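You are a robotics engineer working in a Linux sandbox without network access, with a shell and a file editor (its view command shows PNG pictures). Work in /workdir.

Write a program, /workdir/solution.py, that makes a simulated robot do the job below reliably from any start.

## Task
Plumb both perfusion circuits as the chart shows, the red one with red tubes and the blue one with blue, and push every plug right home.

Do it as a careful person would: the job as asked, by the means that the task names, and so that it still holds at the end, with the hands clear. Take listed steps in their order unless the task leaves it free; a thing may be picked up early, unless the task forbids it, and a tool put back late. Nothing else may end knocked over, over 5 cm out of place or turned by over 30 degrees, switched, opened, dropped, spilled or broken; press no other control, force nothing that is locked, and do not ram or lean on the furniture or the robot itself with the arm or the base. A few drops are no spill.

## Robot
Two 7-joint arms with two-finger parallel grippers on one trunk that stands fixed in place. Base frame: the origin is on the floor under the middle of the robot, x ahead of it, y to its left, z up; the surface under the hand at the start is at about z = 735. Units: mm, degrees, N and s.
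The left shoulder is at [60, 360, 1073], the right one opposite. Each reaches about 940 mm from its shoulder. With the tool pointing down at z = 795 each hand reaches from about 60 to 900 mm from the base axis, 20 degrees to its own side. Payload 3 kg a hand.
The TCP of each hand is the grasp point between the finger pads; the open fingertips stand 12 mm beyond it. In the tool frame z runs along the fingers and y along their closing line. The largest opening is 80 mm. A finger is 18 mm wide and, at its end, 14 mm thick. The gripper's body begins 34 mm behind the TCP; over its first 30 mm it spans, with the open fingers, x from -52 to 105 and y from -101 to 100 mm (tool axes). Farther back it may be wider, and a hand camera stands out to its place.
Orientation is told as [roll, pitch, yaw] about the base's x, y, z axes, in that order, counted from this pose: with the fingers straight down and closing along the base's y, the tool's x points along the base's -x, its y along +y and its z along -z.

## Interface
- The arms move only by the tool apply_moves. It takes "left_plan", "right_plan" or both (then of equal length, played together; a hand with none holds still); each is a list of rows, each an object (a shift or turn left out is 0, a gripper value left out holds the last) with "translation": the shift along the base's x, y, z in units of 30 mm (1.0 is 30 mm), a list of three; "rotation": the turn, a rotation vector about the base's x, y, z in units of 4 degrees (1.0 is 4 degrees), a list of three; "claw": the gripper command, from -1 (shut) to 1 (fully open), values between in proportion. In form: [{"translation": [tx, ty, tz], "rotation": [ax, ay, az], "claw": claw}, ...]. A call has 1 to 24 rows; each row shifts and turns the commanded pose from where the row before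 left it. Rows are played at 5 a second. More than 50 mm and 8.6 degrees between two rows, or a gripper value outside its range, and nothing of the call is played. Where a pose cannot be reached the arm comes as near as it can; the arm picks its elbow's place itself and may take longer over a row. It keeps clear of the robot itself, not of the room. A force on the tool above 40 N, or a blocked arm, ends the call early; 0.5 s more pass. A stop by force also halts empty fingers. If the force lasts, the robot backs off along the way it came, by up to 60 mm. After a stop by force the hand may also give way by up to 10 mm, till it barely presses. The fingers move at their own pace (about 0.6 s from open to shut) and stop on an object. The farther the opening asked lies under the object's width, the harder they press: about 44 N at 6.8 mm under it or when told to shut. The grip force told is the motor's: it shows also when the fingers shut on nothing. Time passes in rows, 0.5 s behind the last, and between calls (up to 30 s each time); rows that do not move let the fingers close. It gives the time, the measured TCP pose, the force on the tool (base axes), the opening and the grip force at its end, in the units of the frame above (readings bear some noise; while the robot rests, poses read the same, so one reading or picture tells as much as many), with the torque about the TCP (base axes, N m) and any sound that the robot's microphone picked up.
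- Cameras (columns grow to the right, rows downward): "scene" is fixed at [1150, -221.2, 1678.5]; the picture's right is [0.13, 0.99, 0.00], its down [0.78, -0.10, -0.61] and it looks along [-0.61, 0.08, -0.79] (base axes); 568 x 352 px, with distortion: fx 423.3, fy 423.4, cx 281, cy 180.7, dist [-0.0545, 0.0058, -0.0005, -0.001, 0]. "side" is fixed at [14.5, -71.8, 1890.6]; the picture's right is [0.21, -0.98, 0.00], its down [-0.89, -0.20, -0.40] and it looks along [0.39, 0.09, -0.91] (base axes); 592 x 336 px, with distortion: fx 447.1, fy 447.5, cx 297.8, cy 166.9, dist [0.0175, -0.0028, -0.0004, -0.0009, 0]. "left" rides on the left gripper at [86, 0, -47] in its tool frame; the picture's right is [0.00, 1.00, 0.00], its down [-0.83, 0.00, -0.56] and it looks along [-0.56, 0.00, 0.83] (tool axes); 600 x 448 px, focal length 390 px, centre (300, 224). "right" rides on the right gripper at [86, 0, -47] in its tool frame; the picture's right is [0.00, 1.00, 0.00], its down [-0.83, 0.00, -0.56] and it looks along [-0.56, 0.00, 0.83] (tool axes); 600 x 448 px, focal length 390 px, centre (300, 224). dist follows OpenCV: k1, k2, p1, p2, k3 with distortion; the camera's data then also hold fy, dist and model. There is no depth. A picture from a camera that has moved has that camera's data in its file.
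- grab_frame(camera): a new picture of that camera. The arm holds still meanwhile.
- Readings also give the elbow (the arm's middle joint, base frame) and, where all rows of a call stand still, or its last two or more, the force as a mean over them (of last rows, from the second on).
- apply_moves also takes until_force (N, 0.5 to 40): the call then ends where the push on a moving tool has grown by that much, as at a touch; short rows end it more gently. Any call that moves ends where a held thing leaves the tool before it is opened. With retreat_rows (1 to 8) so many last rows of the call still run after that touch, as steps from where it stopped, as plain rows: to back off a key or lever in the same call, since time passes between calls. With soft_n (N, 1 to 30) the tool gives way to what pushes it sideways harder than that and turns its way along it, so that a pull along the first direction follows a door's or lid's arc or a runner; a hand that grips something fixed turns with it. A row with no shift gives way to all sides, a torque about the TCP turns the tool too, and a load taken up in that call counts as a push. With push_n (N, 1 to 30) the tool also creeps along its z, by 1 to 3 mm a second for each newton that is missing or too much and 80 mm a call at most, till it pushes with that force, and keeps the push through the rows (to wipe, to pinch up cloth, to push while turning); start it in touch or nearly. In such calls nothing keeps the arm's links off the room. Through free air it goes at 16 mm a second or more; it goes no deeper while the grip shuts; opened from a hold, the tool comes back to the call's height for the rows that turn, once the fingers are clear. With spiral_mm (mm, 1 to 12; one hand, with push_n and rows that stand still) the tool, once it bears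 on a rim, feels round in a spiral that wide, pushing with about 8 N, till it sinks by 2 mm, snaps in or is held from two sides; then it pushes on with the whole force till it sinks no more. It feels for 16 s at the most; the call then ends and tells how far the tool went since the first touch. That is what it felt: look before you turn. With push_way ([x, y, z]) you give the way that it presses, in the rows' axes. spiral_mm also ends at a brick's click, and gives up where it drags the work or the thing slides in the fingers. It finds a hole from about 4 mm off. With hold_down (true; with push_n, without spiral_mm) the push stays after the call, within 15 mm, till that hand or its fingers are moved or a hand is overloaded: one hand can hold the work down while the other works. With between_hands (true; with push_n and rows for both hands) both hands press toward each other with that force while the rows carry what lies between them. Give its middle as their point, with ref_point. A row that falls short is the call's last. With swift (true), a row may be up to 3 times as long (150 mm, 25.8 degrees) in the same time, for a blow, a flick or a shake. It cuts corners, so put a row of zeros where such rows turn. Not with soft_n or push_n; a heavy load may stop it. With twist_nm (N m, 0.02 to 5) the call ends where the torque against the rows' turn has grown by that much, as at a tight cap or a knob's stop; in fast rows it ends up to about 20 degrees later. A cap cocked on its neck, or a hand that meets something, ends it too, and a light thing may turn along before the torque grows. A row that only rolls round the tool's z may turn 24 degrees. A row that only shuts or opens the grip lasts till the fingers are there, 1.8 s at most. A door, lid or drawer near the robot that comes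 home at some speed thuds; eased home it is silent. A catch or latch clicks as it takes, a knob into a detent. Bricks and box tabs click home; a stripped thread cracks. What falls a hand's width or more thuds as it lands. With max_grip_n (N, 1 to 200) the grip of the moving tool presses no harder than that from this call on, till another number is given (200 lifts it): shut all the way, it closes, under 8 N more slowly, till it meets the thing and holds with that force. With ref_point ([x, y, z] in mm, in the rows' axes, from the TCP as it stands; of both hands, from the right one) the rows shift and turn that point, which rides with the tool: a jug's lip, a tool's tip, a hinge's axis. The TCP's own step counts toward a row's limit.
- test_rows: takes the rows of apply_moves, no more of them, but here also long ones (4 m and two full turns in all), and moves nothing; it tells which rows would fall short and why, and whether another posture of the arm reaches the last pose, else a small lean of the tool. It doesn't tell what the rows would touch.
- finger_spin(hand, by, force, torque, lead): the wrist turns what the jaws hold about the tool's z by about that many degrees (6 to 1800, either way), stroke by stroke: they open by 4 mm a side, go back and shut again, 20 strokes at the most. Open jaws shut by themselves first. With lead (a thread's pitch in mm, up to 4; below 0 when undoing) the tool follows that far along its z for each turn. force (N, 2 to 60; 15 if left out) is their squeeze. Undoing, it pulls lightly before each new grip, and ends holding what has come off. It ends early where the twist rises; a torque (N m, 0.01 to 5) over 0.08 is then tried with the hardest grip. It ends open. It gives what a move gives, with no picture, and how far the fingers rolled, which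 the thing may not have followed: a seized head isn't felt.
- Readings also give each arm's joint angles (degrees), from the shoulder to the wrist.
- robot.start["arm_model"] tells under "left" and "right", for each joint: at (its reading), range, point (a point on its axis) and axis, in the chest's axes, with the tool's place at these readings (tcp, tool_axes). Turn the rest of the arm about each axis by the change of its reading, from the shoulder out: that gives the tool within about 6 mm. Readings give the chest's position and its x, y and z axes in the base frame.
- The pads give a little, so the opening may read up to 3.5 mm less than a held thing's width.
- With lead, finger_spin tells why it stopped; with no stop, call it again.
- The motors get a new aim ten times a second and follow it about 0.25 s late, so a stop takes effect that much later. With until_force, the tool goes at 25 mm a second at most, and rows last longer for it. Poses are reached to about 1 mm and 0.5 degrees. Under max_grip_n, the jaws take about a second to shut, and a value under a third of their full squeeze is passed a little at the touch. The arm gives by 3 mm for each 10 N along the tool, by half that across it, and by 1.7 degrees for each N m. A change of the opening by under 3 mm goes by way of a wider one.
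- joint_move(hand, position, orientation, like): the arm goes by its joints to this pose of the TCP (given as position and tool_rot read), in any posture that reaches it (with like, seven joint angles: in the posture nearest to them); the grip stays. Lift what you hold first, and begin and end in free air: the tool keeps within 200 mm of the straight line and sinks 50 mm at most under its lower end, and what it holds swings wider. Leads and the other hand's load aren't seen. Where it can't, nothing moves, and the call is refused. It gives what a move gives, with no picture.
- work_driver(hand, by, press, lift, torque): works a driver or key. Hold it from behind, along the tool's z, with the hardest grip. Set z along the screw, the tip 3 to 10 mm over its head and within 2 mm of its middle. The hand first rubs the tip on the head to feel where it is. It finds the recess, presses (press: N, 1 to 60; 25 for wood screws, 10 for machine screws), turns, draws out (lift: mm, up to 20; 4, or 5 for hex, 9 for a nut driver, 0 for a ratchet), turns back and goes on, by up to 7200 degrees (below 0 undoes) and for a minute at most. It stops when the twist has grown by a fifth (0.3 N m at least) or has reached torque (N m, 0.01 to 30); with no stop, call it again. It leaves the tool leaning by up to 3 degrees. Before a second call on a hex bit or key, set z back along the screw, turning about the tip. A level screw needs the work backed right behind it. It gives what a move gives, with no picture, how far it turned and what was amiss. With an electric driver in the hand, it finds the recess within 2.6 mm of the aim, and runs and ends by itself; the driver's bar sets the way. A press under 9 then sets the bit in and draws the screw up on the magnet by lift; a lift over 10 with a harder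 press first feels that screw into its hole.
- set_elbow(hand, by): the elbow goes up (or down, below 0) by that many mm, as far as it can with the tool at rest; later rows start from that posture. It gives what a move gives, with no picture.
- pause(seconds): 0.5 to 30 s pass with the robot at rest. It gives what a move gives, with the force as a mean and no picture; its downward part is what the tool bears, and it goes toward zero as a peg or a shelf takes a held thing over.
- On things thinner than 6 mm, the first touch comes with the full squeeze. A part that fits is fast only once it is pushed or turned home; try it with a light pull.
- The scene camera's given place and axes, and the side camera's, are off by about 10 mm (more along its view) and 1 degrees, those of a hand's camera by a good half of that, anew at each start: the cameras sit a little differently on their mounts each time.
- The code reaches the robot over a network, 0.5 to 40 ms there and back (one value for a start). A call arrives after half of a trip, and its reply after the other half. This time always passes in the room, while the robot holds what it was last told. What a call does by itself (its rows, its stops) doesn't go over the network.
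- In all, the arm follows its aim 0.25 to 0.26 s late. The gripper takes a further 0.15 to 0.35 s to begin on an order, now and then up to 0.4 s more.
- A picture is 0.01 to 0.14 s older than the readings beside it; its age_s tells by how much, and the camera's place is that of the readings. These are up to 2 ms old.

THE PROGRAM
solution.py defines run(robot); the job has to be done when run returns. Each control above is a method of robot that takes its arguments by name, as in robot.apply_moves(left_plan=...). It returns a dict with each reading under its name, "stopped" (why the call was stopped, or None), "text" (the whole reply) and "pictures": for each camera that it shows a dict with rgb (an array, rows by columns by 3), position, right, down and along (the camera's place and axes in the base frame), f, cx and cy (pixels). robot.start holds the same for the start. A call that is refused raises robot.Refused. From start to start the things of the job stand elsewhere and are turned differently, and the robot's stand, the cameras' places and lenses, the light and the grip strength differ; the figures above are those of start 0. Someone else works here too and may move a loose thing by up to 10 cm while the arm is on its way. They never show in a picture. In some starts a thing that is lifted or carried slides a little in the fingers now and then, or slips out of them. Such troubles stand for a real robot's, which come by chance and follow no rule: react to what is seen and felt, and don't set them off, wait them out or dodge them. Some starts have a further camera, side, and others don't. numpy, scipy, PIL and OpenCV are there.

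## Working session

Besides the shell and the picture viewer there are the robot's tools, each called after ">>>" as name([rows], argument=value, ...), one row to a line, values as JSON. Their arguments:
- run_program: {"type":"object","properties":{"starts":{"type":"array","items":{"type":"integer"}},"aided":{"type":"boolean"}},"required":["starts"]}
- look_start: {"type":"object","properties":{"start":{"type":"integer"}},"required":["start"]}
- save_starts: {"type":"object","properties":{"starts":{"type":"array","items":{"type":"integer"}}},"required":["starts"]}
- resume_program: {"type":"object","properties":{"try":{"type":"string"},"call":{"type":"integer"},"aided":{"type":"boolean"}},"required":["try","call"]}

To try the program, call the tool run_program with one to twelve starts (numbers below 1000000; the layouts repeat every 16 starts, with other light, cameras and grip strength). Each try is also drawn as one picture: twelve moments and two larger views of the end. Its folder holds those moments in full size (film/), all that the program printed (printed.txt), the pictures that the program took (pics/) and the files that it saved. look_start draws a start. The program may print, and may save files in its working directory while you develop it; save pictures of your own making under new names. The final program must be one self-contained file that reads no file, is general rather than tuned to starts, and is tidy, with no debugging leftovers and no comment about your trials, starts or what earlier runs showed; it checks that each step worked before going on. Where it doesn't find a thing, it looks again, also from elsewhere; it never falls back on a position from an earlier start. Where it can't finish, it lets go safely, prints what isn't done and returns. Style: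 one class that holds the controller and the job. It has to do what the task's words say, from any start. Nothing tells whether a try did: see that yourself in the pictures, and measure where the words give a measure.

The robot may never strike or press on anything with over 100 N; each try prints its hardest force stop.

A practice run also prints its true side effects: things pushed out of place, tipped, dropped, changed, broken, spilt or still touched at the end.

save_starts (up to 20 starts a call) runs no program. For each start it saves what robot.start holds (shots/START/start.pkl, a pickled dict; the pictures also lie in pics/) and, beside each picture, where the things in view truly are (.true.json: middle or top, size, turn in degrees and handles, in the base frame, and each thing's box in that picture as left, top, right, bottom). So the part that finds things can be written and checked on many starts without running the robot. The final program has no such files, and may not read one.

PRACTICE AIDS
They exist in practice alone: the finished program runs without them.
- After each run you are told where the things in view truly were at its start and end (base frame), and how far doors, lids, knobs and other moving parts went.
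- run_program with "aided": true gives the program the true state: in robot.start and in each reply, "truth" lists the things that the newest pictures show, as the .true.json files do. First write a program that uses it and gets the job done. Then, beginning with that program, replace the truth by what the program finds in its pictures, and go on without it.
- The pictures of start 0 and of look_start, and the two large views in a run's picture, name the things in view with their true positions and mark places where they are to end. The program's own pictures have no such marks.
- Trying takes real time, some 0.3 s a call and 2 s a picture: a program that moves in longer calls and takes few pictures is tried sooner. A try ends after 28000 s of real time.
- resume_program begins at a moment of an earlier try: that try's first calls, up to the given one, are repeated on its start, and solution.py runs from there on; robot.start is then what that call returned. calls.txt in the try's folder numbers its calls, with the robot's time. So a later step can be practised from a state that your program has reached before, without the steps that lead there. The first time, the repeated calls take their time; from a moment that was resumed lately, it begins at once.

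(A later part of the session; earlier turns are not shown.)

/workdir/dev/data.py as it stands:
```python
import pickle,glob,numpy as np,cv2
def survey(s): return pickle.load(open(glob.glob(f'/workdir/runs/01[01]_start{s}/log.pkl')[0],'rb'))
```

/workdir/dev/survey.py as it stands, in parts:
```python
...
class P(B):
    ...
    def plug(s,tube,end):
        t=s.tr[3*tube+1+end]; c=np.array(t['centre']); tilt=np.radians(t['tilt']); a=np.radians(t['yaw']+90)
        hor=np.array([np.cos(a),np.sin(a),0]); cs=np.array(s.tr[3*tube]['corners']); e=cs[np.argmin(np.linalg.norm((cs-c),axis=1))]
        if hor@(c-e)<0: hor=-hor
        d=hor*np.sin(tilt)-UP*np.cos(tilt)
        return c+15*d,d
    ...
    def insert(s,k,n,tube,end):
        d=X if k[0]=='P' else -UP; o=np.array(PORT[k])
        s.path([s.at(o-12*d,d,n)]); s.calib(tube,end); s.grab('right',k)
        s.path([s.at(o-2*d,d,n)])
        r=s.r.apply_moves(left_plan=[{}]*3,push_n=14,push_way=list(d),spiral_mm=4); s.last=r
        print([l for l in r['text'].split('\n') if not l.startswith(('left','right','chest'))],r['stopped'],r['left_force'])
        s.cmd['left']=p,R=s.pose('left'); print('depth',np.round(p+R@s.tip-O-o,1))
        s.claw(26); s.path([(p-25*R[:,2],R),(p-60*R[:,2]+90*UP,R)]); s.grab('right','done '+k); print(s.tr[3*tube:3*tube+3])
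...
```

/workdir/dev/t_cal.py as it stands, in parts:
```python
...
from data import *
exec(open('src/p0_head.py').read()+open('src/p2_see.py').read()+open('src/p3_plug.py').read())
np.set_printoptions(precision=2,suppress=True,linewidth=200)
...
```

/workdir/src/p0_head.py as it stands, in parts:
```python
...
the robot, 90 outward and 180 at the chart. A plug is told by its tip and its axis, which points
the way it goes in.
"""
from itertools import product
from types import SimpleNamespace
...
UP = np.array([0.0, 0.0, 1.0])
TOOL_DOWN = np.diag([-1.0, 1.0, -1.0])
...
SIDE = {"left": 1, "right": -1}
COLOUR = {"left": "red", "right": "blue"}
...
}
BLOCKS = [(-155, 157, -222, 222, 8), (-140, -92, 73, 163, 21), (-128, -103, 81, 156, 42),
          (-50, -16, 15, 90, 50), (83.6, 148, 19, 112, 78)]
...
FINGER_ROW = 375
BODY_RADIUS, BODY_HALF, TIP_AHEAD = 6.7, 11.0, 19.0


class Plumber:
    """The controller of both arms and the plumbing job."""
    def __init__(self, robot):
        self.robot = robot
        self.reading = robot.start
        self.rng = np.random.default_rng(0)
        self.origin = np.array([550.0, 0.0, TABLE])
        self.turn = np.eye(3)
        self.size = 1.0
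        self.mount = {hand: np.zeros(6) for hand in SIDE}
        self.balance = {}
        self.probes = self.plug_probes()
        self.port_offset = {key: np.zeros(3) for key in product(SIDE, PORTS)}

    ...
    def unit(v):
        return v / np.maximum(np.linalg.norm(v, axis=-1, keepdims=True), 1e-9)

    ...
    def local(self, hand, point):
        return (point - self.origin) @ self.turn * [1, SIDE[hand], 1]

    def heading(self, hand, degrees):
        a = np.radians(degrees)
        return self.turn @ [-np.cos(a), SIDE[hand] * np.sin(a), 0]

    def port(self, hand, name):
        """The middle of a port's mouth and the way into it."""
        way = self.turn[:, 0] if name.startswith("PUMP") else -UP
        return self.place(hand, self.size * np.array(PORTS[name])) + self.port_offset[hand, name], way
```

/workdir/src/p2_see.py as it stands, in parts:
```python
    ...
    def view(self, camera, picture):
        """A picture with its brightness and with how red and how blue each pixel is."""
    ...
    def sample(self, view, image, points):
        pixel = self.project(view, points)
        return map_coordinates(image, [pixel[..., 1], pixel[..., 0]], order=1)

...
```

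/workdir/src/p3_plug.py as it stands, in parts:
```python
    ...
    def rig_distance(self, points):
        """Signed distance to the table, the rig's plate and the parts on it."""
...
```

View /workdir/v/m.png

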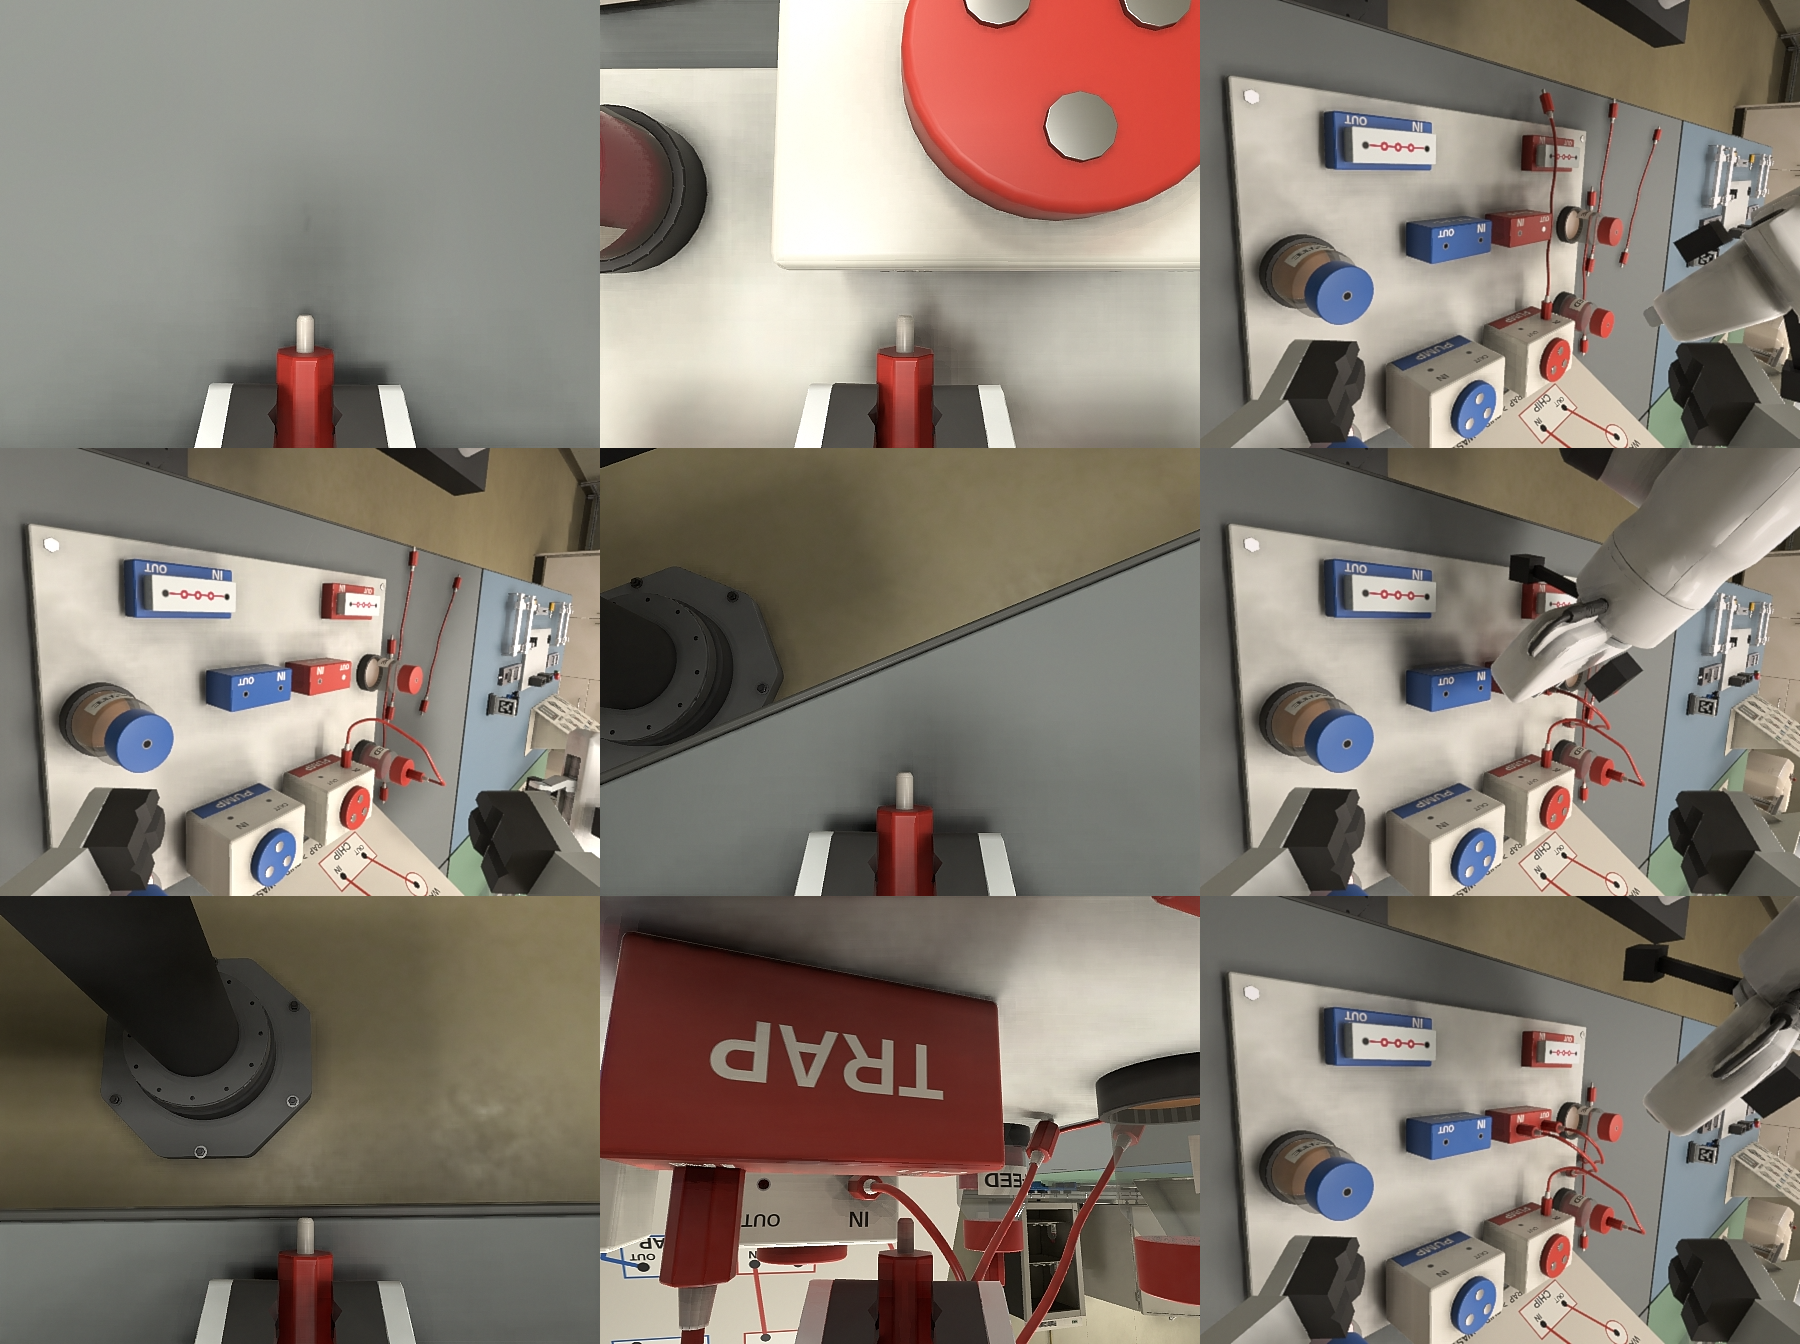

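```bash
cd /workdir && python3 - <<'EOF'
s=open('src/p0_head.py').read()
s=s.replace('''the way it goes in.
"""
from itertools''','''the way it goes in. A pose is a pair of the TCP's place and the tool's axes.
"""
import re
import time
from itertools''')
s=s.replace('''BLOCKS = [''','''LINKS = [("PUMP IN", "FEED"), ("PUMP OUT", "TRAP IN"), ("TRAP OUT", "CHIP IN"), ("CHIP OUT", "WASTE")]
# The sides on which the hand may stand at a port, best first; at the pump, its roll about the plug.
STANCES = {
    "FEED": (100, 80, 120, 60), "WASTE": (100, 120, 80, 60, 140),
    "PUMP IN": (0,), "PUMP OUT": (0,),
    "TRAP IN": (5, -10, 20, -25, -45), "TRAP OUT": (-10, -25, 0, -40),
    "CHIP IN": (0, -20, 20, -40, 40, -60), "CHIP OUT": (0, -15, 15, -30),
}
# The heading along which a tube's free end is laid down while its first plug goes in.
TAILS = {"PUMP IN": 0, "PUMP OUT": 0, "TRAP OUT": 68, "CHIP OUT": 90}
BLOCKS = [''')
s=s.replace('''TIP_AHEAD = 6.7, 11.0, 19.0
''','''TIP_AHEAD = 6.7, 11.0, 19.0
NOZZLE, PLUG_LENGTH, TUBE_LENGTH = 8.0, 38.0, 220.0
''')
s=s.replace('''        self.port_offset = {key''','''        self.aim = {hand: self.pose(hand) for hand in SIDE}
        self.heard = []
        self.seated = set()
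        self.port_offset = {key''')
open('src/p0_head.py','w').write(s)
EOF
cat > src/p1_move.py <<'EOF'

    # ------------------------------------------------------------------ the arms' geometry

    @staticmethod
    def spin(axis, degrees):
        return Rotation.from_rotvec(np.radians(degrees) * axis).as_matrix()

    @staticmethod
    def tool_axes(axis, side, slant):
        """The tool that holds a plug of this axis at a slant to its fingers, with the camera on that side."""
        a = np.radians(slant)
        x, z = np.sin(a) * axis + np.cos(a) * side, np.cos(a) * axis - np.sin(a) * side
        return np.stack([x, np.cross(z, x), z], 1)

    @staticmethod
    def subdivide(poses, step=25.0, angle=6.0):
        """The path through these poses, without the first, in steps of at most that length and angle."""
        path = []
        for (p0, r0), (p1, r1) in zip(poses, poses[1:]):
            turn = Rotation.from_matrix(r1 @ r0.T).as_rotvec()
            count = int(max(np.linalg.norm(p1 - p0) / step, np.degrees(np.linalg.norm(turn)) / angle)) + 1
            shares = np.arange(1, count + 1)[:, None] / count
            path += zip(p0 + shares * (p1 - p0), Rotation.from_rotvec(shares * turn).as_matrix() @ r0)
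        return path

    @staticmethod
    def hand_shape(opening):
        """Balls (x, y, z, radius) that outline the fingers, the gripper, its camera and the wrist."""
        balls = [(x * (9 + (12 - z) / 25), side * (opening / 2 + y * (14 + (12 - z) / 4)), z, (12 - z) / 25)
                 for x, side, y, z in product((-1, 1), (-1, 1), (0, 1), (12, 2, -10, -22, -34))]
        balls += [(side * x, y, z, 13) for side, y, (x, z)
                  in product((-1, 1), range(-90, 91, 15), ((12, -45), (14, -72), (21, -100)))]
        balls += [(-44, y, z, 11) for y, z in product((-10, 10), (-58, -79))]
        balls += [(x, y, z, 5) for y, (x, z) in product((-15, 0, 15), ((97, -53), (113, -75), (93, -88), (77, -66)))]
        balls += [(60, 0, -88, 14), (0, 70, -132, 25)] + [(0, 0, z, 52) for z in (-150, -200, -250)]
        return np.array(balls)

    def room_distance(self, points, aloft=False):
        """Signed distance to all that an arm must not touch; aloft, also to wherever tubes may be."""
        u, v, z = np.moveaxis((points - self.origin) @ self.turn, -1, 0)
        chart = np.max([0.87 * (168 + 0.57 * z - u), np.abs(v) - 360, z - 275], axis=0)
        surroundings = np.minimum(v + 655, np.maximum(655 - v, z - 200))
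        arm_feet = np.maximum(np.hypot(points[..., 0] - 60, np.abs(points[..., 1]) - 360) - 75, z - 400)
        distance = np.min([chart, surroundings, arm_feet], axis=0)
        if aloft:
            return np.min([distance, z - 40, np.max([np.abs(u) - 170, np.abs(v) - 240, z - 175], axis=0)], axis=0)
        for key in self.seated:
            mouth, way = self.port(*key)
            spine = mouth + np.clip((points - mouth) @ way, -30, 0)[..., None] * way
            distance = np.minimum(distance, np.linalg.norm(points - spine, axis=-1) - BODY_RADIUS - 1)
        return np.minimum(distance, self.rig_distance(points))

    def clearance(self, poses, opening, aloft=False):
        """How far the hand stays from the room at each of these poses."""
        balls = self.hand_shape(opening)
        places, turns = map(np.array, zip(*poses))
        points = places[:, None] + balls[:, :3] @ turns.transpose(0, 2, 1)
        return (self.room_distance(points, aloft) - balls[:, 3]).min(1)

    def chain(self, hand, q):
        """For a batch of joint angles: the TCP, the tool's axes, and each joint's place and axis."""
        model, chest = self.model[hand], np.array(self.reading["chest position"])
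        turn, shift, joints, axes = np.tile(np.eye(3), (len(q), 1, 1)), chest, [], []
        for point, axis, angle in zip(model["point"], self.unit(model["axis"]), (q - model["at"]).T):
            joints.append(turn @ point + shift)
            axes.append(turn @ axis)
            turn = turn @ Rotation.from_rotvec(np.radians(angle)[:, None] * axis).as_matrix()
            shift = joints[-1] - turn @ point
        return turn @ model["tcp"] + shift, turn @ model["tool_axes"].T, np.stack(joints, 1), np.stack(axes, 1)

    def converge(self, hand, q, pose, rounds, shy=0.0):
        """Steps joint angles toward a pose as the robot does; shy ones also shrink from their limits.

        Gives the angles and their leeway in degrees, which is negative where the pose isn't reached.
        """
        low, high = self.model[hand]["range"].T
        for i in range(rounds):
            tcp, tool, joints, axes = self.chain(hand, q)
            skew = pose[1] @ tool.transpose(0, 2, 1)
            miss = np.c_[(pose[0] - tcp) / 300, Rotation.from_matrix(skew).as_rotvec()]
            jacobian = np.concatenate([np.cross(axes, tcp[:, None] - joints) / 300, axes], 2)
            gram = jacobian.transpose(0, 2, 1) @ jacobian + 1e-3 * np.eye(6)
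            urge = np.radians(np.maximum(low + 35 - q, 0) ** 2 - np.maximum(q - high + 35, 0) ** 2) / 35
            urge = urge * shy * (i < rounds - 5)
            rest = np.linalg.solve(gram, (miss - (urge[:, None] @ jacobian)[:, 0])[..., None])
            step = np.degrees(urge + (jacobian @ rest)[..., 0])
            q = np.clip(q + step * 20 / np.maximum(np.abs(step).max(1, keepdims=True), 20), low, high)
        leeway = np.minimum(np.minimum(q - low, high - q).min(1), 150 * np.sqrt(np.linalg.eigvalsh(gram)[:, 0]))
        leeway = np.minimum(leeway, self.arm_clearance(joints) / 2)
        return q, np.where(np.linalg.norm(miss, axis=1) < 0.015, leeway, -1)

    def arm_clearance(self, joints):
        forearm = joints[:, 3:4] + np.linspace(0, 1, 4)[:, None] * (joints[:, 4:5] - joints[:, 3:4])
        return self.room_distance(forearm).min(1) - 75

    def posture(self, hand, poses, near=None):
        """The joint angles from which the arm best follows this path, and the least leeway on it."""
        near = self.angles(hand) if near is None else near
        seeds = [0, 0, 0, 120, 0, 60, -45] + self.rng.normal(size=(48, 7)) * [45, 25, 45, 15, 35, 25, 90]
        seeds = np.clip(np.r_[[near] * 2, seeds], *self.model[hand]["range"].T)
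        start, leeway = self.converge(hand, seeds, poses[0], 30, shy=np.arange(len(seeds))[:, None] % 2)
        q = start
        for pose in self.subdivide(poses, 40, 10):
            alive = (leeway > 0) & (np.abs(q[:, 4]) < 135)
            if not alive.any():
                return None, -1
            q, now = self.converge(hand, q[alive], pose, 3)
            start, leeway = start[alive], np.minimum(leeway[alive], now)
        awkward = 0.03 * np.abs(start[:, [2, 4]]).sum(1) + 0.02 * np.linalg.norm(start - near, axis=1)
        best = np.argmax(np.minimum(leeway, 18) - awkward - 100 * (leeway <= 0))
        return start[best], leeway[best]

    # ------------------------------------------------------------------ moving

    def act(self, name, **arguments):
        """Calls the robot, keeps its readings and notes what its microphone heard."""
        reply = getattr(self.robot, name)(**arguments)
        if "time" in reply:
            self.reading = reply
        self.heard += re.findall(r"snap|pop", " ".join(re.findall(r"heard: (.*)", reply["text"])))
        return reply

    def pose(self, hand):
        turn = Rotation.from_euler("xyz", self.reading[hand + "_tool_rot"], degrees=True).as_matrix()
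        return np.array(self.reading[hand + "_position"], float), turn @ TOOL_DOWN

    def angles(self, hand):
        return np.array(self.reading[hand + "_joint angles"], float)

    def set_claw(self, hand, opening):
        self.act("apply_moves", **{hand + "_plan": [{"claw": opening / 40 - 1}]})
        return self.reading[hand + "_grip_width"]

    def follow(self, hand, poses, step=25.0, **options):
        """Moves the tool straight from pose to pose; True if it arrives."""
        path = [self.aim[hand]] + self.subdivide([self.aim[hand]] + poses, step)
        rows = [{"translation": ((p1 - p0) / 30).tolist(),
                 "rotation": (Rotation.from_matrix(r1 @ r0.T).as_rotvec(degrees=True) / 4).tolist()}
                for (p0, r0), (p1, r1) in zip(path, path[1:])] + [{}]
        stopped = any(self.act("apply_moves", **{hand + "_plan": rows[i:i + 24]}, **options)["stopped"]
                      for i in range(0, len(rows), 24))
        arrived = not stopped and np.linalg.norm(self.pose(hand)[0] - path[-1][0]) < 6
        self.aim[hand] = path[-1] if arrived else self.pose(hand)
        return arrived

    def swing_clearance(self, hand, start, end):
        """How far the arm stays from the room and the tubes while its joints go straight between two postures."""
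        tcp, tool, joints, _ = self.chain(hand, np.linspace(start, end, 15))
        hand_gap = self.clearance(zip(tcp, tool), 40, aloft=True)
        sag = tcp[:, 2].min() - min(tcp[0, 2], tcp[-1, 2])
        stray = np.linalg.norm(tcp - np.linspace(tcp[0], tcp[-1], len(tcp)), axis=1).max()
        return min(hand_gap.min() - min(hand_gap[0], hand_gap[-1], 10) + 3, self.arm_clearance(joints).min(),
                   sag + 40, 180 - stray)

    def travel(self, hand, pose, q):
        """Goes through free air to a pose in that posture, by way of a higher one if need be."""
        now = self.angles(hand)
        routes = [(self.swing_clearance(hand, now, q), [(pose, q)])]
        for rise in (0, 50, 100, 150, 50, 100, 200) * 2:
            if routes[-1][0] > 0:
                break
            middle = (now + q)[None] / 2 + self.rng.normal(size=7) * 2 * (len(routes) - 1)
            place = (self.pose(hand)[0] + pose[0]) / 2 + rise * UP + self.rng.normal(size=3) * 4 * (len(routes) - 1)
            via = place, self.chain(hand, middle)[1][0]
            (halfway,), (leeway,) = self.converge(hand, middle, via, 20, shy=1)
            if leeway > 0 and self.clearance([via], 40, aloft=True)[0] > 10:
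                gap = min(self.swing_clearance(hand, now, halfway), self.swing_clearance(hand, halfway, q))
                routes.append((gap, [(via, halfway), (pose, q)]))
        gap, route = max(routes, key=lambda option: option[0])
        if gap < -10:
            raise RuntimeError("no free way for the arm")
        for (place, turn), like in route:
            tool_rot = Rotation.from_matrix(turn @ TOOL_DOWN).as_euler("xyz", degrees=True)
            try:
                reply = self.act("joint_move", hand=hand, position=place.tolist(), orientation=tool_rot.tolist(),
                                 like=like.tolist())
            except self.robot.Refused as refusal:
                raise RuntimeError("the arm refused a move") from refusal
            self.aim[hand] = self.pose(hand) if reply["stopped"] else (place, turn)
            if reply["stopped"]:
                raise RuntimeError("the arm was stopped on its way")

    def go(self, hand, pose):
        q, leeway = self.posture(hand, [pose])
        if leeway <= 0:
            raise RuntimeError("a pose is out of reach")
        self.travel(hand, pose, q)
EOF
python3 - <<'EOF'
s=open('/workdir/src/p0_head.py').read()
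s=s.replace('''        self.rng = np''','''        self.model = {hand: {name: np.array(value, float) for name, value in model.items()}
                      for hand, model in robot.start["arm_model"].items() if hand in SIDE}
        self.rng = np''')
open('/workdir/src/p0_head.py','w').write(s)
EOF
python3 -c "
import scipy,numpy,cv2;print(scipy.__version__,numpy.__version__,cv2.__version__)
import pickle,glob,sys
sys.path.insert(0,'/workdir/dev')
from data import *
L=survey(16); print([(d['cam'],d['tag']) for d in L]); print(L[0]['truth'][:4]); print(L[5]['state'].keys()); print(L[5]['state']['text'])
"
```

```text
1.16.1 2.3.5 4.12.0
[('scene', 'park'), ('left', 'park'), ('right', 'park'), ('left', 'cal'), ('left', 'cal'), ('left', 'cal'), ('left', 'cal'), ('left', 'tubes'), ('left', 'tubes'), ('left', 'tubes'), ('left', 'chart'), ('right', 'cal'), ('right', 'cal'), ('right', 'cal'), ('right', 'cal'), ('right', 'tubes'), ('right', 'tubes'), ('right', 'tubes'), ('right', 'chart')]
[{'name': 'red tube', 'centre': [598.0, 163.0, 739.0], 'corners': [[708.0, 171.0, 741.0], [708.0, 171.0, 741.0], [489.0, 158.0, 741.0], [489.0, 158.0, 741.0]], 'top_z': 741.0}, {'name': 'red plug', 'centre': [468.0, 158.0, 741.0], 'size': [13.0, 13.0, 30.0], 'yaw': -88.0, 'tilt': 90, 'foot_top_z': [735.0, 748.0]}, {'name': 'red plug', 'centre': [729.0, 172.0, 741.0], 'size': [13.0, 13.0, 30.0], 'yaw': -86.0, 'tilt': 90, 'foot_top_z': [735.0, 748.0]}, {'name': 'red tube', 'centre': [458.0, 194.0, 739.0], 'corners': [[566.0, 174.0, 741.0], [349.0, 204.0, 741.0], [349.0, 204.0, 741.0], [566.0, 174.0, 741.0]], 'top_z': 741.0}]
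dict_keys(['stopped', 'text', 'time', 'left_position', 'left_tool_rot', 'left_force', 'left_wrist_torque', 'left_grip_width', 'left_grasp_force', 'left_joint angles', 'left_elbow', 'right_position', 'right_tool_rot', 'right_force', 'right_wrist_torque', 'right_grip_width', 'right_grasp_force', 'right_joint angles', 'right_elbow', 'chest position', 'chest axes', 'truth'])
time: 16.3
left_position: [504.8, 70.7, 939.7]
left_tool_rot: [-0.1, -6.1, -90.1]
left_force: [0.2, -0.7, 0.0]
left_wrist_torque: [0.02, 0.0, -0.01]
left_grip_width: 80.0
left_grasp_force: 0.0
left_joint angles: [28.1, 6.6, 4.0, 132.5, 7.7, 38.0, -64.1]
left_elbow: [161.3, 298.8, 1378.2]
right_position: [400.0, -379.9, 1130.0]
right_tool_rot: [19.8, 0.0, -0.1]
right_force: [0.3, -0.3, 0.0]
right_wrist_torque: [0.01, 0.0, 0.0]
right_grip_width: 80.2
right_grasp_force: 0.0
right_joint angles: [-12.3, -37.5, -1.3, 145.4, 19.0, 77.4, -18.2]
right_elbow: [-66.5, -335.3, 1372.7]
chest position: [0.0, 0.1, 1073.1]
chest axes: [[1.0, 0.0, 0.0], [0.0, 1.0, 0.0], [0.0, 0.0, 1.0]]
```

View /workdir/runs/008_start0/film/10_143s.png

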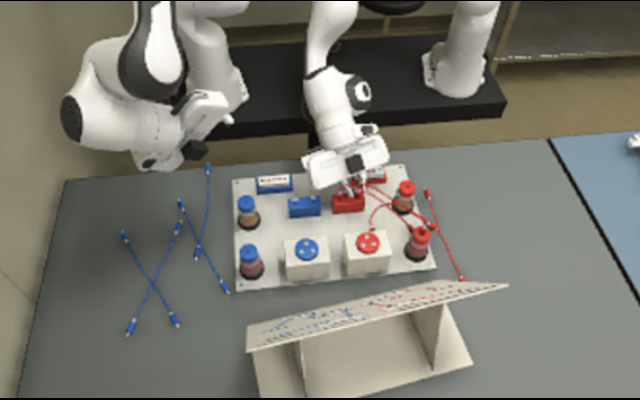

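```bash
cd /workdir && sed -i 's/np.abs(v) - 240, z - 175\], axis=0)\], axis=0)/np.abs(v) - 240, z - arches], axis=0)], axis=0)/; s/^        if aloft:$/        if aloft:\n            arches = 175 if self.seated else 100/' src/p1_move.py
cat > src/p4_plan.py <<'EOF'

    # ------------------------------------------------------------------ planning

    def grasps(self, plug, views, colour):
        """The poses in which the fingers can close on a plug's body without touching the room, with their costs."""
        top = self.unit(UP - plug.axis * plug.axis[2])
        options = []
        for slant, roll in product((45, 50, 40, 55, 62, 70, 80), (0, -12, 12, -30, 30, -55, 55)):
            side = self.spin(plug.axis, roll) @ top
            pose, bite = self.grasp_pose(plug, side, slant)
            if pose is None:
                continue
            beside = np.array([plug.centre + t * plug.axis + sign * y * pose[1][:, 1]
                               for t, y, sign in product(range(-15, 4, 3), range(10, 27, 2), (1, -1))])
            clutter = np.median([self.sample(view, view.tint[colour], beside) for view in views], 0).mean()
            cost = abs(slant - 46) / 5 + abs(roll) / 8 + 2 * max(5 - bite, 0) + 100 * clutter
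            options.append(SimpleNamespace(plug=plug, side=side, slant=slant, pose=pose, cost=cost))
        return options

    def grasp_pose(self, plug, side, slant):
        """The deepest free grasp from that side, and how far the fingertips then reach past the plug's axis."""
        side = self.unit(side - plug.axis * (side @ plug.axis))
        turn = self.tool_axes(plug.axis, side, slant)
        sin, cos = np.sin(np.radians(slant)), np.cos(np.radians(slant))
        bites = np.arange(9, 3, -0.5)
        places = (plug.tip - (NOZZLE + 3.7 + 9 * sin + 12 * cos) * plug.axis
                  + (9 * cos + 12 * sin - bites)[:, None] * side)
        poses = [(place, turn) for place in places]
        free = np.minimum(self.clearance(poses, OPENING), self.clearance(poses, 12)) > 0.7
        return (poses[np.argmax(free)], bites[np.argmax(free)]) if free.any() else (None, 0)

    @staticmethod
    def grip_on(plug, pose):
        """Where a plug lies in the tool once the fingers have centred it."""
        axis = plug.axis @ pose[1]
        return SimpleNamespace(tip=(plug.tip - pose[0]) @ pose[1] * [1, 0, 1],
                               slant=np.degrees(np.arctan2(axis[0], axis[2])))

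    def holding(self, grip, tip, axis, side):
        """The pose that brings the held plug to this place and axis."""
        turn = self.tool_axes(axis, side, grip.slant)
        return tip - turn @ grip.tip, turn

    def stance(self, hand, port, degrees):
        """A port's mouth, the way into it and the side of it on which the camera is to be."""
        mouth, way = self.port(hand, port)
        return mouth, way, UP if port.startswith("PUMP") else self.heading(hand, degrees)

    def exit_path(self, pose):
        """From a pose at a plug back along the fingers, then up into free air."""
        place, turn = pose
        back = place - 55 * turn[:, 2]
        heights = np.arange(20, 260, 15)
        free = self.clearance([(back + height * UP, turn) for height in heights], OPENING, aloft=True) > 15
        return [(back, turn), (back + heights[np.argmax(free) if free.any() else -1] * UP, turn)]

    def lifting(self, plug, pose):
        """Peels a tube off the table toward its other end."""
        place, turn = pose
        back = -plug.axis * [1, 1, 0]
        top = CARRY_HEIGHT - place[2]
        return [(place + 0.1 * top * UP + 5 * back, turn), (place + 0.4 * top * UP + 40 * back, turn),
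                (place + top * UP + 70 * back, turn)]

    def lowering(self, hand, port, stance, grip, tail):
        """Brings a tube's first plug down before its port, so that the free end comes to lie on that heading."""
        mouth, way, side = stance
        out = self.heading(hand, tail)
        if port.startswith("PUMP"):
            stops = ((84, 290, 0), (84, 45, 0), (29, 15, 0))
        else:
            stops = ((95, 280, 55), (95, 110, 55), (30, 65, 25), (0, 30, 0))
        poses = []
        for away, height, tilt in stops:
            lean = self.spin(np.cross(UP, out), tilt)
            poses.append(self.holding(grip, mouth + away * out + height * UP, lean @ way, lean @ side))
        return poses + [self.holding(grip, mouth - HOVER * way, way, side)]

    def arching(self, root, stance, grip, start, rise):
        """Swings a tube's second plug round the seated end to its port, or None if that would pull the tube taut."""
        mouth, way, side = stance
        end = self.holding(grip, mouth - 30 * way, way, side)
        collar = grip.tip - PLUG_LENGTH * np.array([np.sin(np.radians(grip.slant)), 0, np.cos(np.radians(grip.slant))])
        first, last = (place + turn @ collar - root for place, turn in (start, end))
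        flat_first, flat_last = complex(*first[:2]), complex(*last[:2])
        yaw = np.angle(complex(*end[1][:2, 1]) / complex(*start[1][:2, 1]), deg=True)
        pitch = Rotation.from_matrix(self.spin(UP, -yaw) @ end[1] @ start[1].T).as_rotvec(degrees=True)
        poses = []
        for share in np.linspace(0, 1, 13)[1:]:
            left, turned = (1 - share) ** 2, share ** 2 * (3 - 2 * share)
            radius = abs(flat_last) + left * (abs(flat_first) - abs(flat_last))
            flat = radius * np.exp(1j * (np.angle(flat_first) + turned * np.angle(flat_last / flat_first)))
            height = last[2] + left * (first[2] - last[2]) + rise * np.sin(np.pi * share ** 0.7)
            if np.hypot(radius, height) > max(TUBE_LENGTH - 15, np.linalg.norm(first)):
                return None
            turn = self.spin(UP, turned * yaw) @ self.spin(pitch, turned) @ start[1]
            poses.append((root + [flat.real, flat.imag, height] - turn @ collar, turn))
        return poses + [self.holding(grip, mouth - HOVER * way, way, side)]

    def tube_root(self, hand, port):
        """Where the tube leaves the plug that is seated in this port."""
        mouth, way = self.port(hand, port)
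        return mouth - (PLUG_LENGTH - NOZZLE) * way

    def carrying(self, hand, port, anchor, stance, plug, pose, tail):
        """A free path for the held plug to its port: from aloft if it is the tube's first, else from its grasp."""
        grip = self.grip_on(plug, pose)
        if anchor is None:
            paths = [self.lowering(hand, port, stance, grip, tail)]
        else:
            paths = (self.arching(self.tube_root(hand, anchor), stance, grip, pose, rise) for rise in (35, 55, 80))
        mouth, way, side = stance
        home = self.holding(grip, mouth + NOZZLE * way, way, side)
        leaving = [home] + self.exit_path(home)
        if self.clearance([home] + self.subdivide(leaving[:2], 10), OPENING).min() < 1:
            return None
        for path in filter(None, paths):
            steps = self.subdivide(path, 15)
            tips = np.array([place + turn @ grip.tip for place, turn in steps])
            if self.clearance(steps, 12).min() > 3 and self.room_distance(tips).min() > 6:
                return SimpleNamespace(path=path, leaving=leaving)
        return None

    def plan(self, hand, port, anchor, options, tail):
        """The best of these grasps from which the arm can go on to seat the plug in the port, or None."""
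        best = None
        choices = sorted(((grasp.cost + 1.5 * rank, grasp, degrees) for grasp in options
                          for rank, degrees in enumerate(STANCES[port])), key=lambda choice: choice[0])
        for cost, grasp, degrees in choices[:250]:
            if best and best.merit > ENOUGH_LEEWAY - cost - 1:
                break
            approach = self.exit_path(grasp.pose)[::-1] + [grasp.pose]
            stance = self.stance(hand, port, degrees)
            route = self.carrying(hand, port, anchor, stance, grasp.plug, grasp.pose, tail)
            if route is None or self.clearance(self.subdivide(approach, 15), OPENING).min() < 0.5:
                continue
            if anchor is None:
                q, leeway = self.posture(hand, approach + self.lifting(grasp.plug, grasp.pose))
                if leeway > 2:
                    leeway = min(leeway, self.posture(hand, route.path + route.leaving)[1])
            else:
                q, leeway = self.posture(hand, approach + route.path + route.leaving)
            merit = min(leeway, ENOUGH_LEEWAY) - cost
            if leeway > 2 and (best is None or merit > best.merit):
                best = SimpleNamespace(merit=merit, leeway=leeway, grasp=grasp, stance=stance, degrees=degrees,
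                                       approach=approach, q=q)
        return best
EOF
python3 - <<'EOF'
s=open('/workdir/src/p0_head.py').read()
s=s.replace('''8.0, 38.0, 220.0
''','''8.0, 38.0, 220.0
OPENING, HOVER, CARRY_HEIGHT, ENOUGH_LEEWAY = 24.0, 12.0, 1080.0, 10.0
''')
open('/workdir/src/p0_head.py','w').write(s)
EOF
cat > dev/load.py <<'EOF'
import sys,time,glob,pickle; sys.path.insert(0,'/workdir/dev')
from data import *
SRC=''.join(open(f).read() for f in sorted(glob.glob('/workdir/src/p*.py')))
exec(SRC)
np.set_printoptions(precision=1,suppress=True,linewidth=200)
cal=pickle.load(open('/workdir/dev/cal.pkl','rb'))
ST0=pickle.load(open('/workdir/shots/0/start.pkl','rb'))
def offline(s):
    P=Plumber(SimpleNamespace(start=ST0)); P.origin,P.turn,P.mount,P.port_offset,P.balance,P.size=cal[s]; return P
def true_plugs(truth,colour):
    out=[]; tubes=[t for t in truth if t['name']==colour+' tube']
    for t in truth:
        if t['name']!=colour+' plug': continue
        c=np.array(t['centre']); tilt=np.radians(t['tilt']); a=np.radians(t['yaw']+90); hor=np.array([np.cos(a),np.sin(a),0])
        cs=np.concatenate([x['corners'] for x in tubes]); e=cs[np.argmin(np.abs(np.linalg.norm(cs-c,axis=1)-21)+np.abs(np.cross(cs-c,hor)[:,2]))]
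        if hor@(c-e)<0: hor=-hor
        d=hor*np.sin(tilt)-UP*np.cos(tilt); out.append(SimpleNamespace(tip=c+15*d,axis=d,centre=c-4*d,fit=1))
    return out
EOF
cat > dev/t_plan.py <<'EOF'
exec(open('/workdir/dev/load.py').read())
for s in range(16,32):
    L=survey(s); P=offline(s)
    for h in SIDE:
        D=[d for d in L if d['tag']=='tubes' and d['cam']==h]; V=[P.view(h,d) for d in D]
        out=[]; t=time.time()
        for p in true_plugs(D[1]['truth'],COLOUR[h]):
            p.tip[2]+=.5;p.centre[2]+=.5
            G=P.grasps(p,V,COLOUR[h]); b=P.plan(h,'CHIP OUT',None,G,90) if G else None
            u=P.local(h,p.tip)
            out.append('(%d,%d)%s'%(u[0],u[1],'G-' if not G else 'P-' if b is None else 'a%d c%d l%d'%(b.grasp.slant,b.grasp.cost,b.leeway)))
        print(s,h[0],P.origin[:2].round(),'%.0fs'%(time.time()-t),' '.join(out),flush=True)
EOF
timeout 550 python3 dev/t_plan.py
```

```text
16 l [ 526. -100.] 22s (-73,257)G- (217,273)G- (-213,305)P- (74,265)G- (-121,356)P- (168,363)P- (-187,504)P- (82,391)P-
16 r [ 526. -100.] 5s (-222,284)P- (67,309)P-
17 l [626. -51.] 13s (-87,235)G- (177,356)G- (-48,286)a45 c11 l12 (235,349)G- (-161,340)a45 c0 l17 (127,302)P- (-129,302)P- (159,264)G-
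17 r [626. -51.] 0s (-79,249)G- (194,348)G-
18 l [477. -50.] 9s (-117,271)P- (172,243)G- (-47,329)P- (243,360)G- (-173,361)P- (117,333)P- (-68,516)P- (202,403)P-
18 r [477. -50.] 1s (-106,263)G- (178,326)P-
19 l [526.  50.] 17s (17,239)G- (283,358)G- (-104,325)P- (172,232)G- (-43,395)P- (245,357)G- (-88,482)P- (199,434)P-
19 r [526.  50.] 1s (-121,304)P- (168,271)G-
20 l [576. -51.] 16s (-71,295)G- (207,211)G- (-203,249)P- (84,207)P- (-51,334)a40 c1 l10 (234,277)G- (-189,393)a40 c1 l10 (98,437)P-
20 r [576. -51.] 1s (-155,252)P- (135,282)G-
21 l [ 526. -101.] 22s (-172,289)P- (118,260)G- (-70,284)P- (169,449)P- (-51,404)P- (229,321)G- (-144,398)P- (117,527)P-
21 r [ 526. -101.] 2s (-105,276)G- (176,351)P-
22 l [ 475. -149.] 23s (-191,274)a55 c1 l4 (100,265)P- (-168,314)a55 c1 l4 (123,325)a55 c1 l4 (-67,395)a55 c1 l4 (222,355)G- (-96,515)a55 c1 l4 (163,383)a55 c5 l4
22 r [ 475. -149.] 0s (-160,257)P- (131,247)G-
23 l [ 525. -100.] 23s (-46,293)P- (244,310)G- (-91,350)P- (200,366)G- (-166,374)P- (103,288)P- (-163,505)P- (111,403)P-
23 r [ 525. -100.] 0s (-42,284)G- (247,246)G-
24 l [577. -50.] 25s (-112,362)a40 c7 l9 (166,274)G- (-181,316)a40 c1 l9 (106,282)P- (-134,317)a40 c7 l9 (148,388)P- (-183,383)a40 c1 l9 (106,420)P-
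24 r [577. -50.] 1s (-52,250)G- (233,312)G-
25 l [ 625. -100.] 16s (-73,284)G- (217,312)G- (-122,318)P- (168,292)G- (-147,364)a45 c0 l14 (144,348)a45 c9 l19 (-52,326)P- (231,396)G-
25 r [ 625. -100.] 5s (-56,345)a45 c3 l13 (231,314)G-
26 l [576.  -0.] 35s (-185,259)P- (104,287)G- (-104,305)a40 c1 l6 (181,356)P- (-185,339)a45 c0 l6 (104,365)P- (-110,490)a40 c1 l7 (169,406)a45 c0 l6
26 r [576.  -0.] 0s (-87,250)G- (199,298)G-
27 l [ 476. -149.] 22s (-194,280)a55 c1 l4 (97,281)P- (-110,314)P- (173,246)G- (-116,350)a55 c1 l5 (175,354)a55 c1 l4 (-149,510)a50 c0 l3 (124,410)P-
27 r [ 476. -149.] 1s (-127,268)P- (164,268)G-
28 l [625. -50.] 23s (-87,249)G- (203,232)G- (-105,330)a40 c1 l19 (181,278)G- (-154,378)a45 c0 l18 (136,363)P- (-187,410)a45 c0 l18 (104,404)P-
28 r [625. -50.] 1s (-112,248)G- (165,334)P-
29 l [576. -50.] 37s (-128,270)P- (163,253)G- (-61,327)a40 c1 l9 (228,295)G- (-93,394)a40 c2 l9 (197,420)P- (-137,342)a40 c1 l10 (139,437)a40 c18 l10
29 r [576. -50.] 4s (-162,282)P- (127,247)G-
30 l [525. -50.] 17s (-86,272)G- (201,323)G- (-33,307)G- (256,268)G- (-111,364)P- (174,427)P- (-162,383)P- (97,252)P-
30 r [525. -50.] 2s (-167,282)P- (124,276)G-
31 l [ 526. -150.] 25s (-138,229)G- (134,335)a55 c1 l5 (-91,350)P- (169,223)G- (-89,359)a55 c16 l7 (201,372)G- (-182,422)a55 c1 l5 (105,471)P-
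31 r [ 526. -150.] 1s (-111,256)P- (180,268)G-
```

```bash
cd /workdir && cat > dev/t_port.py <<'EOF'
exec(open('/workdir/dev/load.py').read())
def grip(sl):
    s,c=np.sin(np.radians(sl)),np.cos(np.radians(sl)); d=np.array([s,0,c]); n=np.array([c,0,-s])
    return SimpleNamespace(slant=sl,tip=(11.7+9*s+12*c)*d-(9*c+12*s-5.5)*n)
if __name__=='__main__':
  azs=range(-90,181,30)
  print(list(azs))
  for rig in((476,-150),(476,-50),(526,50),(526,-100),(626,-50)):
    for h in SIDE:
        P=offline(16); P.origin=np.array([*rig,735.])
        for port in('CHIP IN','CHIP OUT','WASTE','TRAP IN','TRAP OUT'):
            line=''
            for sl in(45,55):
                o=[]
                for az in azs:
                    m,w,n=P.stance(h,port,az); home=P.holding(grip(sl),m+8*w,w,n); ex=P.exit_path(home)
                    c=P.clearance([home],OPENING)[0]
                    l=P.posture(h,[P.holding(grip(sl),m-30*w,w,n),home]+ex)[1]
                    o.append('%3d%s'%(l,'x' if c<1 else ' '))
                line+=' | '+''.join(o)
            print(rig,h[0],'%-9s'%port,line,flush=True)
EOF
timeout 550 python3 dev/t_port.py
```

```text
[-90, -60, -30, 0, 30, 60, 90, 120, 150, 180]
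(476, -150) l CHIP IN    |  19  15  21  24  -1  -1  26  36x 36x 44  |  18x 16x 22  24  -1  -1x 24x 31x 24x 43x
(476, -150) l CHIP OUT   |  17  18  17  19  -1  -1  21x 26x 45x 46x |  18x 16x 23  18  -1  -1  19x 27x 43x 42x
(476, -150) l WASTE      |  18  21  24  16  -1  26  29  43  48  45x |  20  19  23  23  -1  -1  22  39  45  47x
(476, -150) l TRAP IN    |  10x 13x 20  33  22x -1x 21x 27  39x 35x |  -1x  9x 19  26  -1x -1x 17x 21x 29x 16x
(476, -150) l TRAP OUT   |  18x 16  19  29  -1x -1  21x 34  41x 45x |  10x 12  21  23x -1x -1x 18x 26x 33x 33x
(476, -150) r CHIP IN    |  18  13   4  -1  -1   2   6  19x 29x 35  |  17x 17x  3  -1  -1x -1x  9x 24x 35x 35x
(476, -150) r CHIP OUT   |  18   5   6  -1  -1  -1  10x 20x 29x 31x |  17x 12x -1  -1x -1x  4  13x 25x 35x 31x
(476, -150) r WASTE      |  19  14  14  -1   9  12  25  38  42  30x |  22  14   8  -1  -1  13  28  43  42  30x
(476, -150) r TRAP IN    |  17x 20x 15  -1  -1x 13x 21x 35  47x 39x |  19x 23x 12  -1  -1x  8x 22x 38x 45x 38x
(476, -150) r TRAP OUT   |  20x 21  10  -1  -1x  9  21x 34  46x 36x |  22x 19   8  -1x -1x  7x 22x 38x 44x 36x
(476, -50) l CHIP IN    |  21  17  25  16  -1  -1  15  27x 41x 44  |  18x 17x 23  11  -1  -1x 13x 23x 41x 44x
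(476, -50) l CHIP OUT   |  17  22  18  16  -1  -1  12x 19x 36x 43x |  18x 17x 18   3  -1  -1  11x 22x 41x 42x
(476, -50) l WASTE      |  17  30  18  18  -1  16  23  37  51  43x |  21  19  17   5  -1  13  24  40  45  43x
(476, -50) l TRAP IN    |  18x 18x 25  21  -1x -1x 22x 31  43x 52x |  18x 14x 19  20  -1x -1x 21x 19x 43x 41x
(476, -50) l TRAP OUT   |  18x 18  25  14  -1x -1  20x 34  43x 48x |  17x 16  20  13x -1x -1x 20x 30x 44x 42x
(476, -50) r CHIP IN    |  18  23  12  10  -1  -1   7  22x 33x 41  |  19x 19x 13  10  -1  -1x  7x 25x 38x 40x
(476, -50) r CHIP OUT   |  20  18   6  -1  -1   2   7x 20x 30x 37x |  15x 18x  5  -1  -1x -1   9x 24x 36x 37x
(476, -50) r WASTE      |  22  20  11  -1  -1  10  23  35  47  36x |  17  21   8  -1  -1  10  25  39  47  37x
(476, -50) r TRAP IN    |  19x 22x 22  18  -1x -1x 18x 34  45x 44x |  18x 18x 17   4  -1x -1x 24x 27x 44x 43x
(476, -50) r TRAP OUT   |  20x 19  17  -1  -1x 16  22x 37  49x 42x |  18x 19  17   3x -1x -1x 22x 40x 45x 43x
(526, 50) l CHIP IN    |  20  23  16  10  -1  -1  16  30x 42x 40  |  18x 17x 16   7  -1  -1x 16x 34x 42x 41x
(526, 50) l CHIP OUT   |  17  20  10  -1  -1   9  16x 29x 40x 38x |  14x 19x  9  -1  -1   6  17x 32x 43x 37x
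(526, 50) l WASTE      |  22  25  17  -1  -1  19  32  45  49  36x |  17  18  15  -1  -1  18  34  49  46  36x
(526, 50) l TRAP IN    |  19x 19x 26  20  -1x 27x 26x 35  43x 46x |  19x 19x 27   2  -1x -1x 24x 23x 47x 43x
(526, 50) l TRAP OUT   |  18x 17  23  -1  -1x 23  24x 46  45x 43x |  17x 19  22  -1x -1x 19x 25x 31x 45x 43x
(526, 50) r CHIP IN    |  18  18  21  18  -1  -1  22  35x 46x 43  |  18x 16x 24  19  -1  -1x 21x 38x 40x 46x
(526, 50) r CHIP OUT   |  19  19  19  21  -1  -1  19x 33x 45x 43x |  17x 18x 20   5  -1  -1  19x 35x 43x 43x
(526, 50) r WASTE      |  18  21  22   0  -1  23  32  46  45  43x |  17  22  22  -1  -1  21  33  50  44  45x
(526, 50) r TRAP IN    |  15x 17x 25  20  -1x -1x 27x 32  42x 41x |  11x 16x 22  18  -1x -1x 38x 41x 44x 25x
(526, 50) r TRAP OUT   |  18x 19  26  14  -1x 29  19x 35  45x 47x |  16x 17  22  17x -1x -1x 35x 42x 44x 35x
(526, -100) l CHIP IN    |  19  18  24  20  -1  -1  17  35x 43x 47  |  18x 14x 19  17  -1  -1x 16x 33x 40x 44x
(526, -100) l CHIP OUT   |  18  20  25  21  -1  -1  19x 31x 47x 44x |  19x 16x 23  18  -1  -1  22x 31x 43x 42x
(526, -100) l WASTE      |  17  17  24  26  -1  27  34  49  45  46x |  18  19  25   1  -1  24  28  49  48  42x
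(526, -100) l TRAP IN    |  10x 17x 21  27  -1x -1x 28x 30  40x 30x |  -1x 13x 22  25  -1x -1x 18x 27x 31x -1x
(526, -100) l TRAP OUT   |  17x 18  19  21  -1x -1  29x 36  43x 40x |  10x 15  19  18x -1x -1x 28x 27x 42x 22x
(526, -100) r CHIP IN    |  18  21  10  -1  -1   8  15  29x 40x 37  |  20x 18x 10  -1  -1   4x 16x 32x 42x 37x
(526, -100) r CHIP OUT   |  20  17  13  -1  -1   5  16x 28x 38x 34x |  15x 17x 11  -1  -1   3  18x 32x 43x 34x
(526, -100) r WASTE      |  24  18  17  -1  -1  19  32  45  47  35x |  20  20  21  -1  -1  19  34  50  46  34x
(526, -100) r TRAP IN    |  15x 20x 22  15  -1x 22x 24x 46  45x 42x |  17x 19x 21  -1  -1x 19x 24x 26x 44x 42x
(526, -100) r TRAP OUT   |  17x 21  17  -1  -1x 20  24x 44  44x 40x |  18x 21  17  -1x -1x 16x 24x 44x 44x 40x
(626, -50) l CHIP IN    |  17  19  26  18  -1  29  31  44x 47x 45  |  13x 17x 25  24  -1  -1x 29x 32x 39x 31x
(626, -50) l CHIP OUT   |  18  20  17  17  -1  29  29x 46x 45x 44x |  13x 18x 27   6  -1  25  28x 45x 42x 40x
(626, -50) l WASTE      |  16  22  27  16  -1  20  51  43  46  19x |  12  19  28  -1  -1  37  47  50  35  -1x
(626, -50) l TRAP IN    |   1x 18x 26  22  -1x 32x 33x 33  34x -1x |  -1x 15x 22  17  -1x 31x 23x 25x 20x -1x
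(626, -50) l TRAP OUT   |   7x 19  28  16  -1x 36  38x 37  40x -1x |   0x 18  24  17x -1x 34x 24x 28x 28x -1x
(626, -50) r CHIP IN    |  17  19  23  -1  -1  24  20  46x 44x 42  |  15x 21x 25  -1  -1  21x 22x 43x 40x 43x
(626, -50) r CHIP OUT   |  17  23  16  -1  -1  22  33x 47x 44x 38x |  13x 23x 15  -1  -1  20  34x 43x 43x 38x
(626, -50) r WASTE      |  17  23  24  -1  30  28  50  44  48  33x |  17  18  20  -1  -1  35  48  49  38  -1x
(626, -50) r TRAP IN    |  10x 19x 28  20  -1x 40x 36x 36  45x 12x |   6x 20x 28   2  -1x 38x 29x 29x 35x -1x
(626, -50) r TRAP OUT   |  13x 19  29  27  -1x 38  40x 45  48x 25x |   9x 20  25  -1x -1x 35x 21x 31x 38x -1x
```

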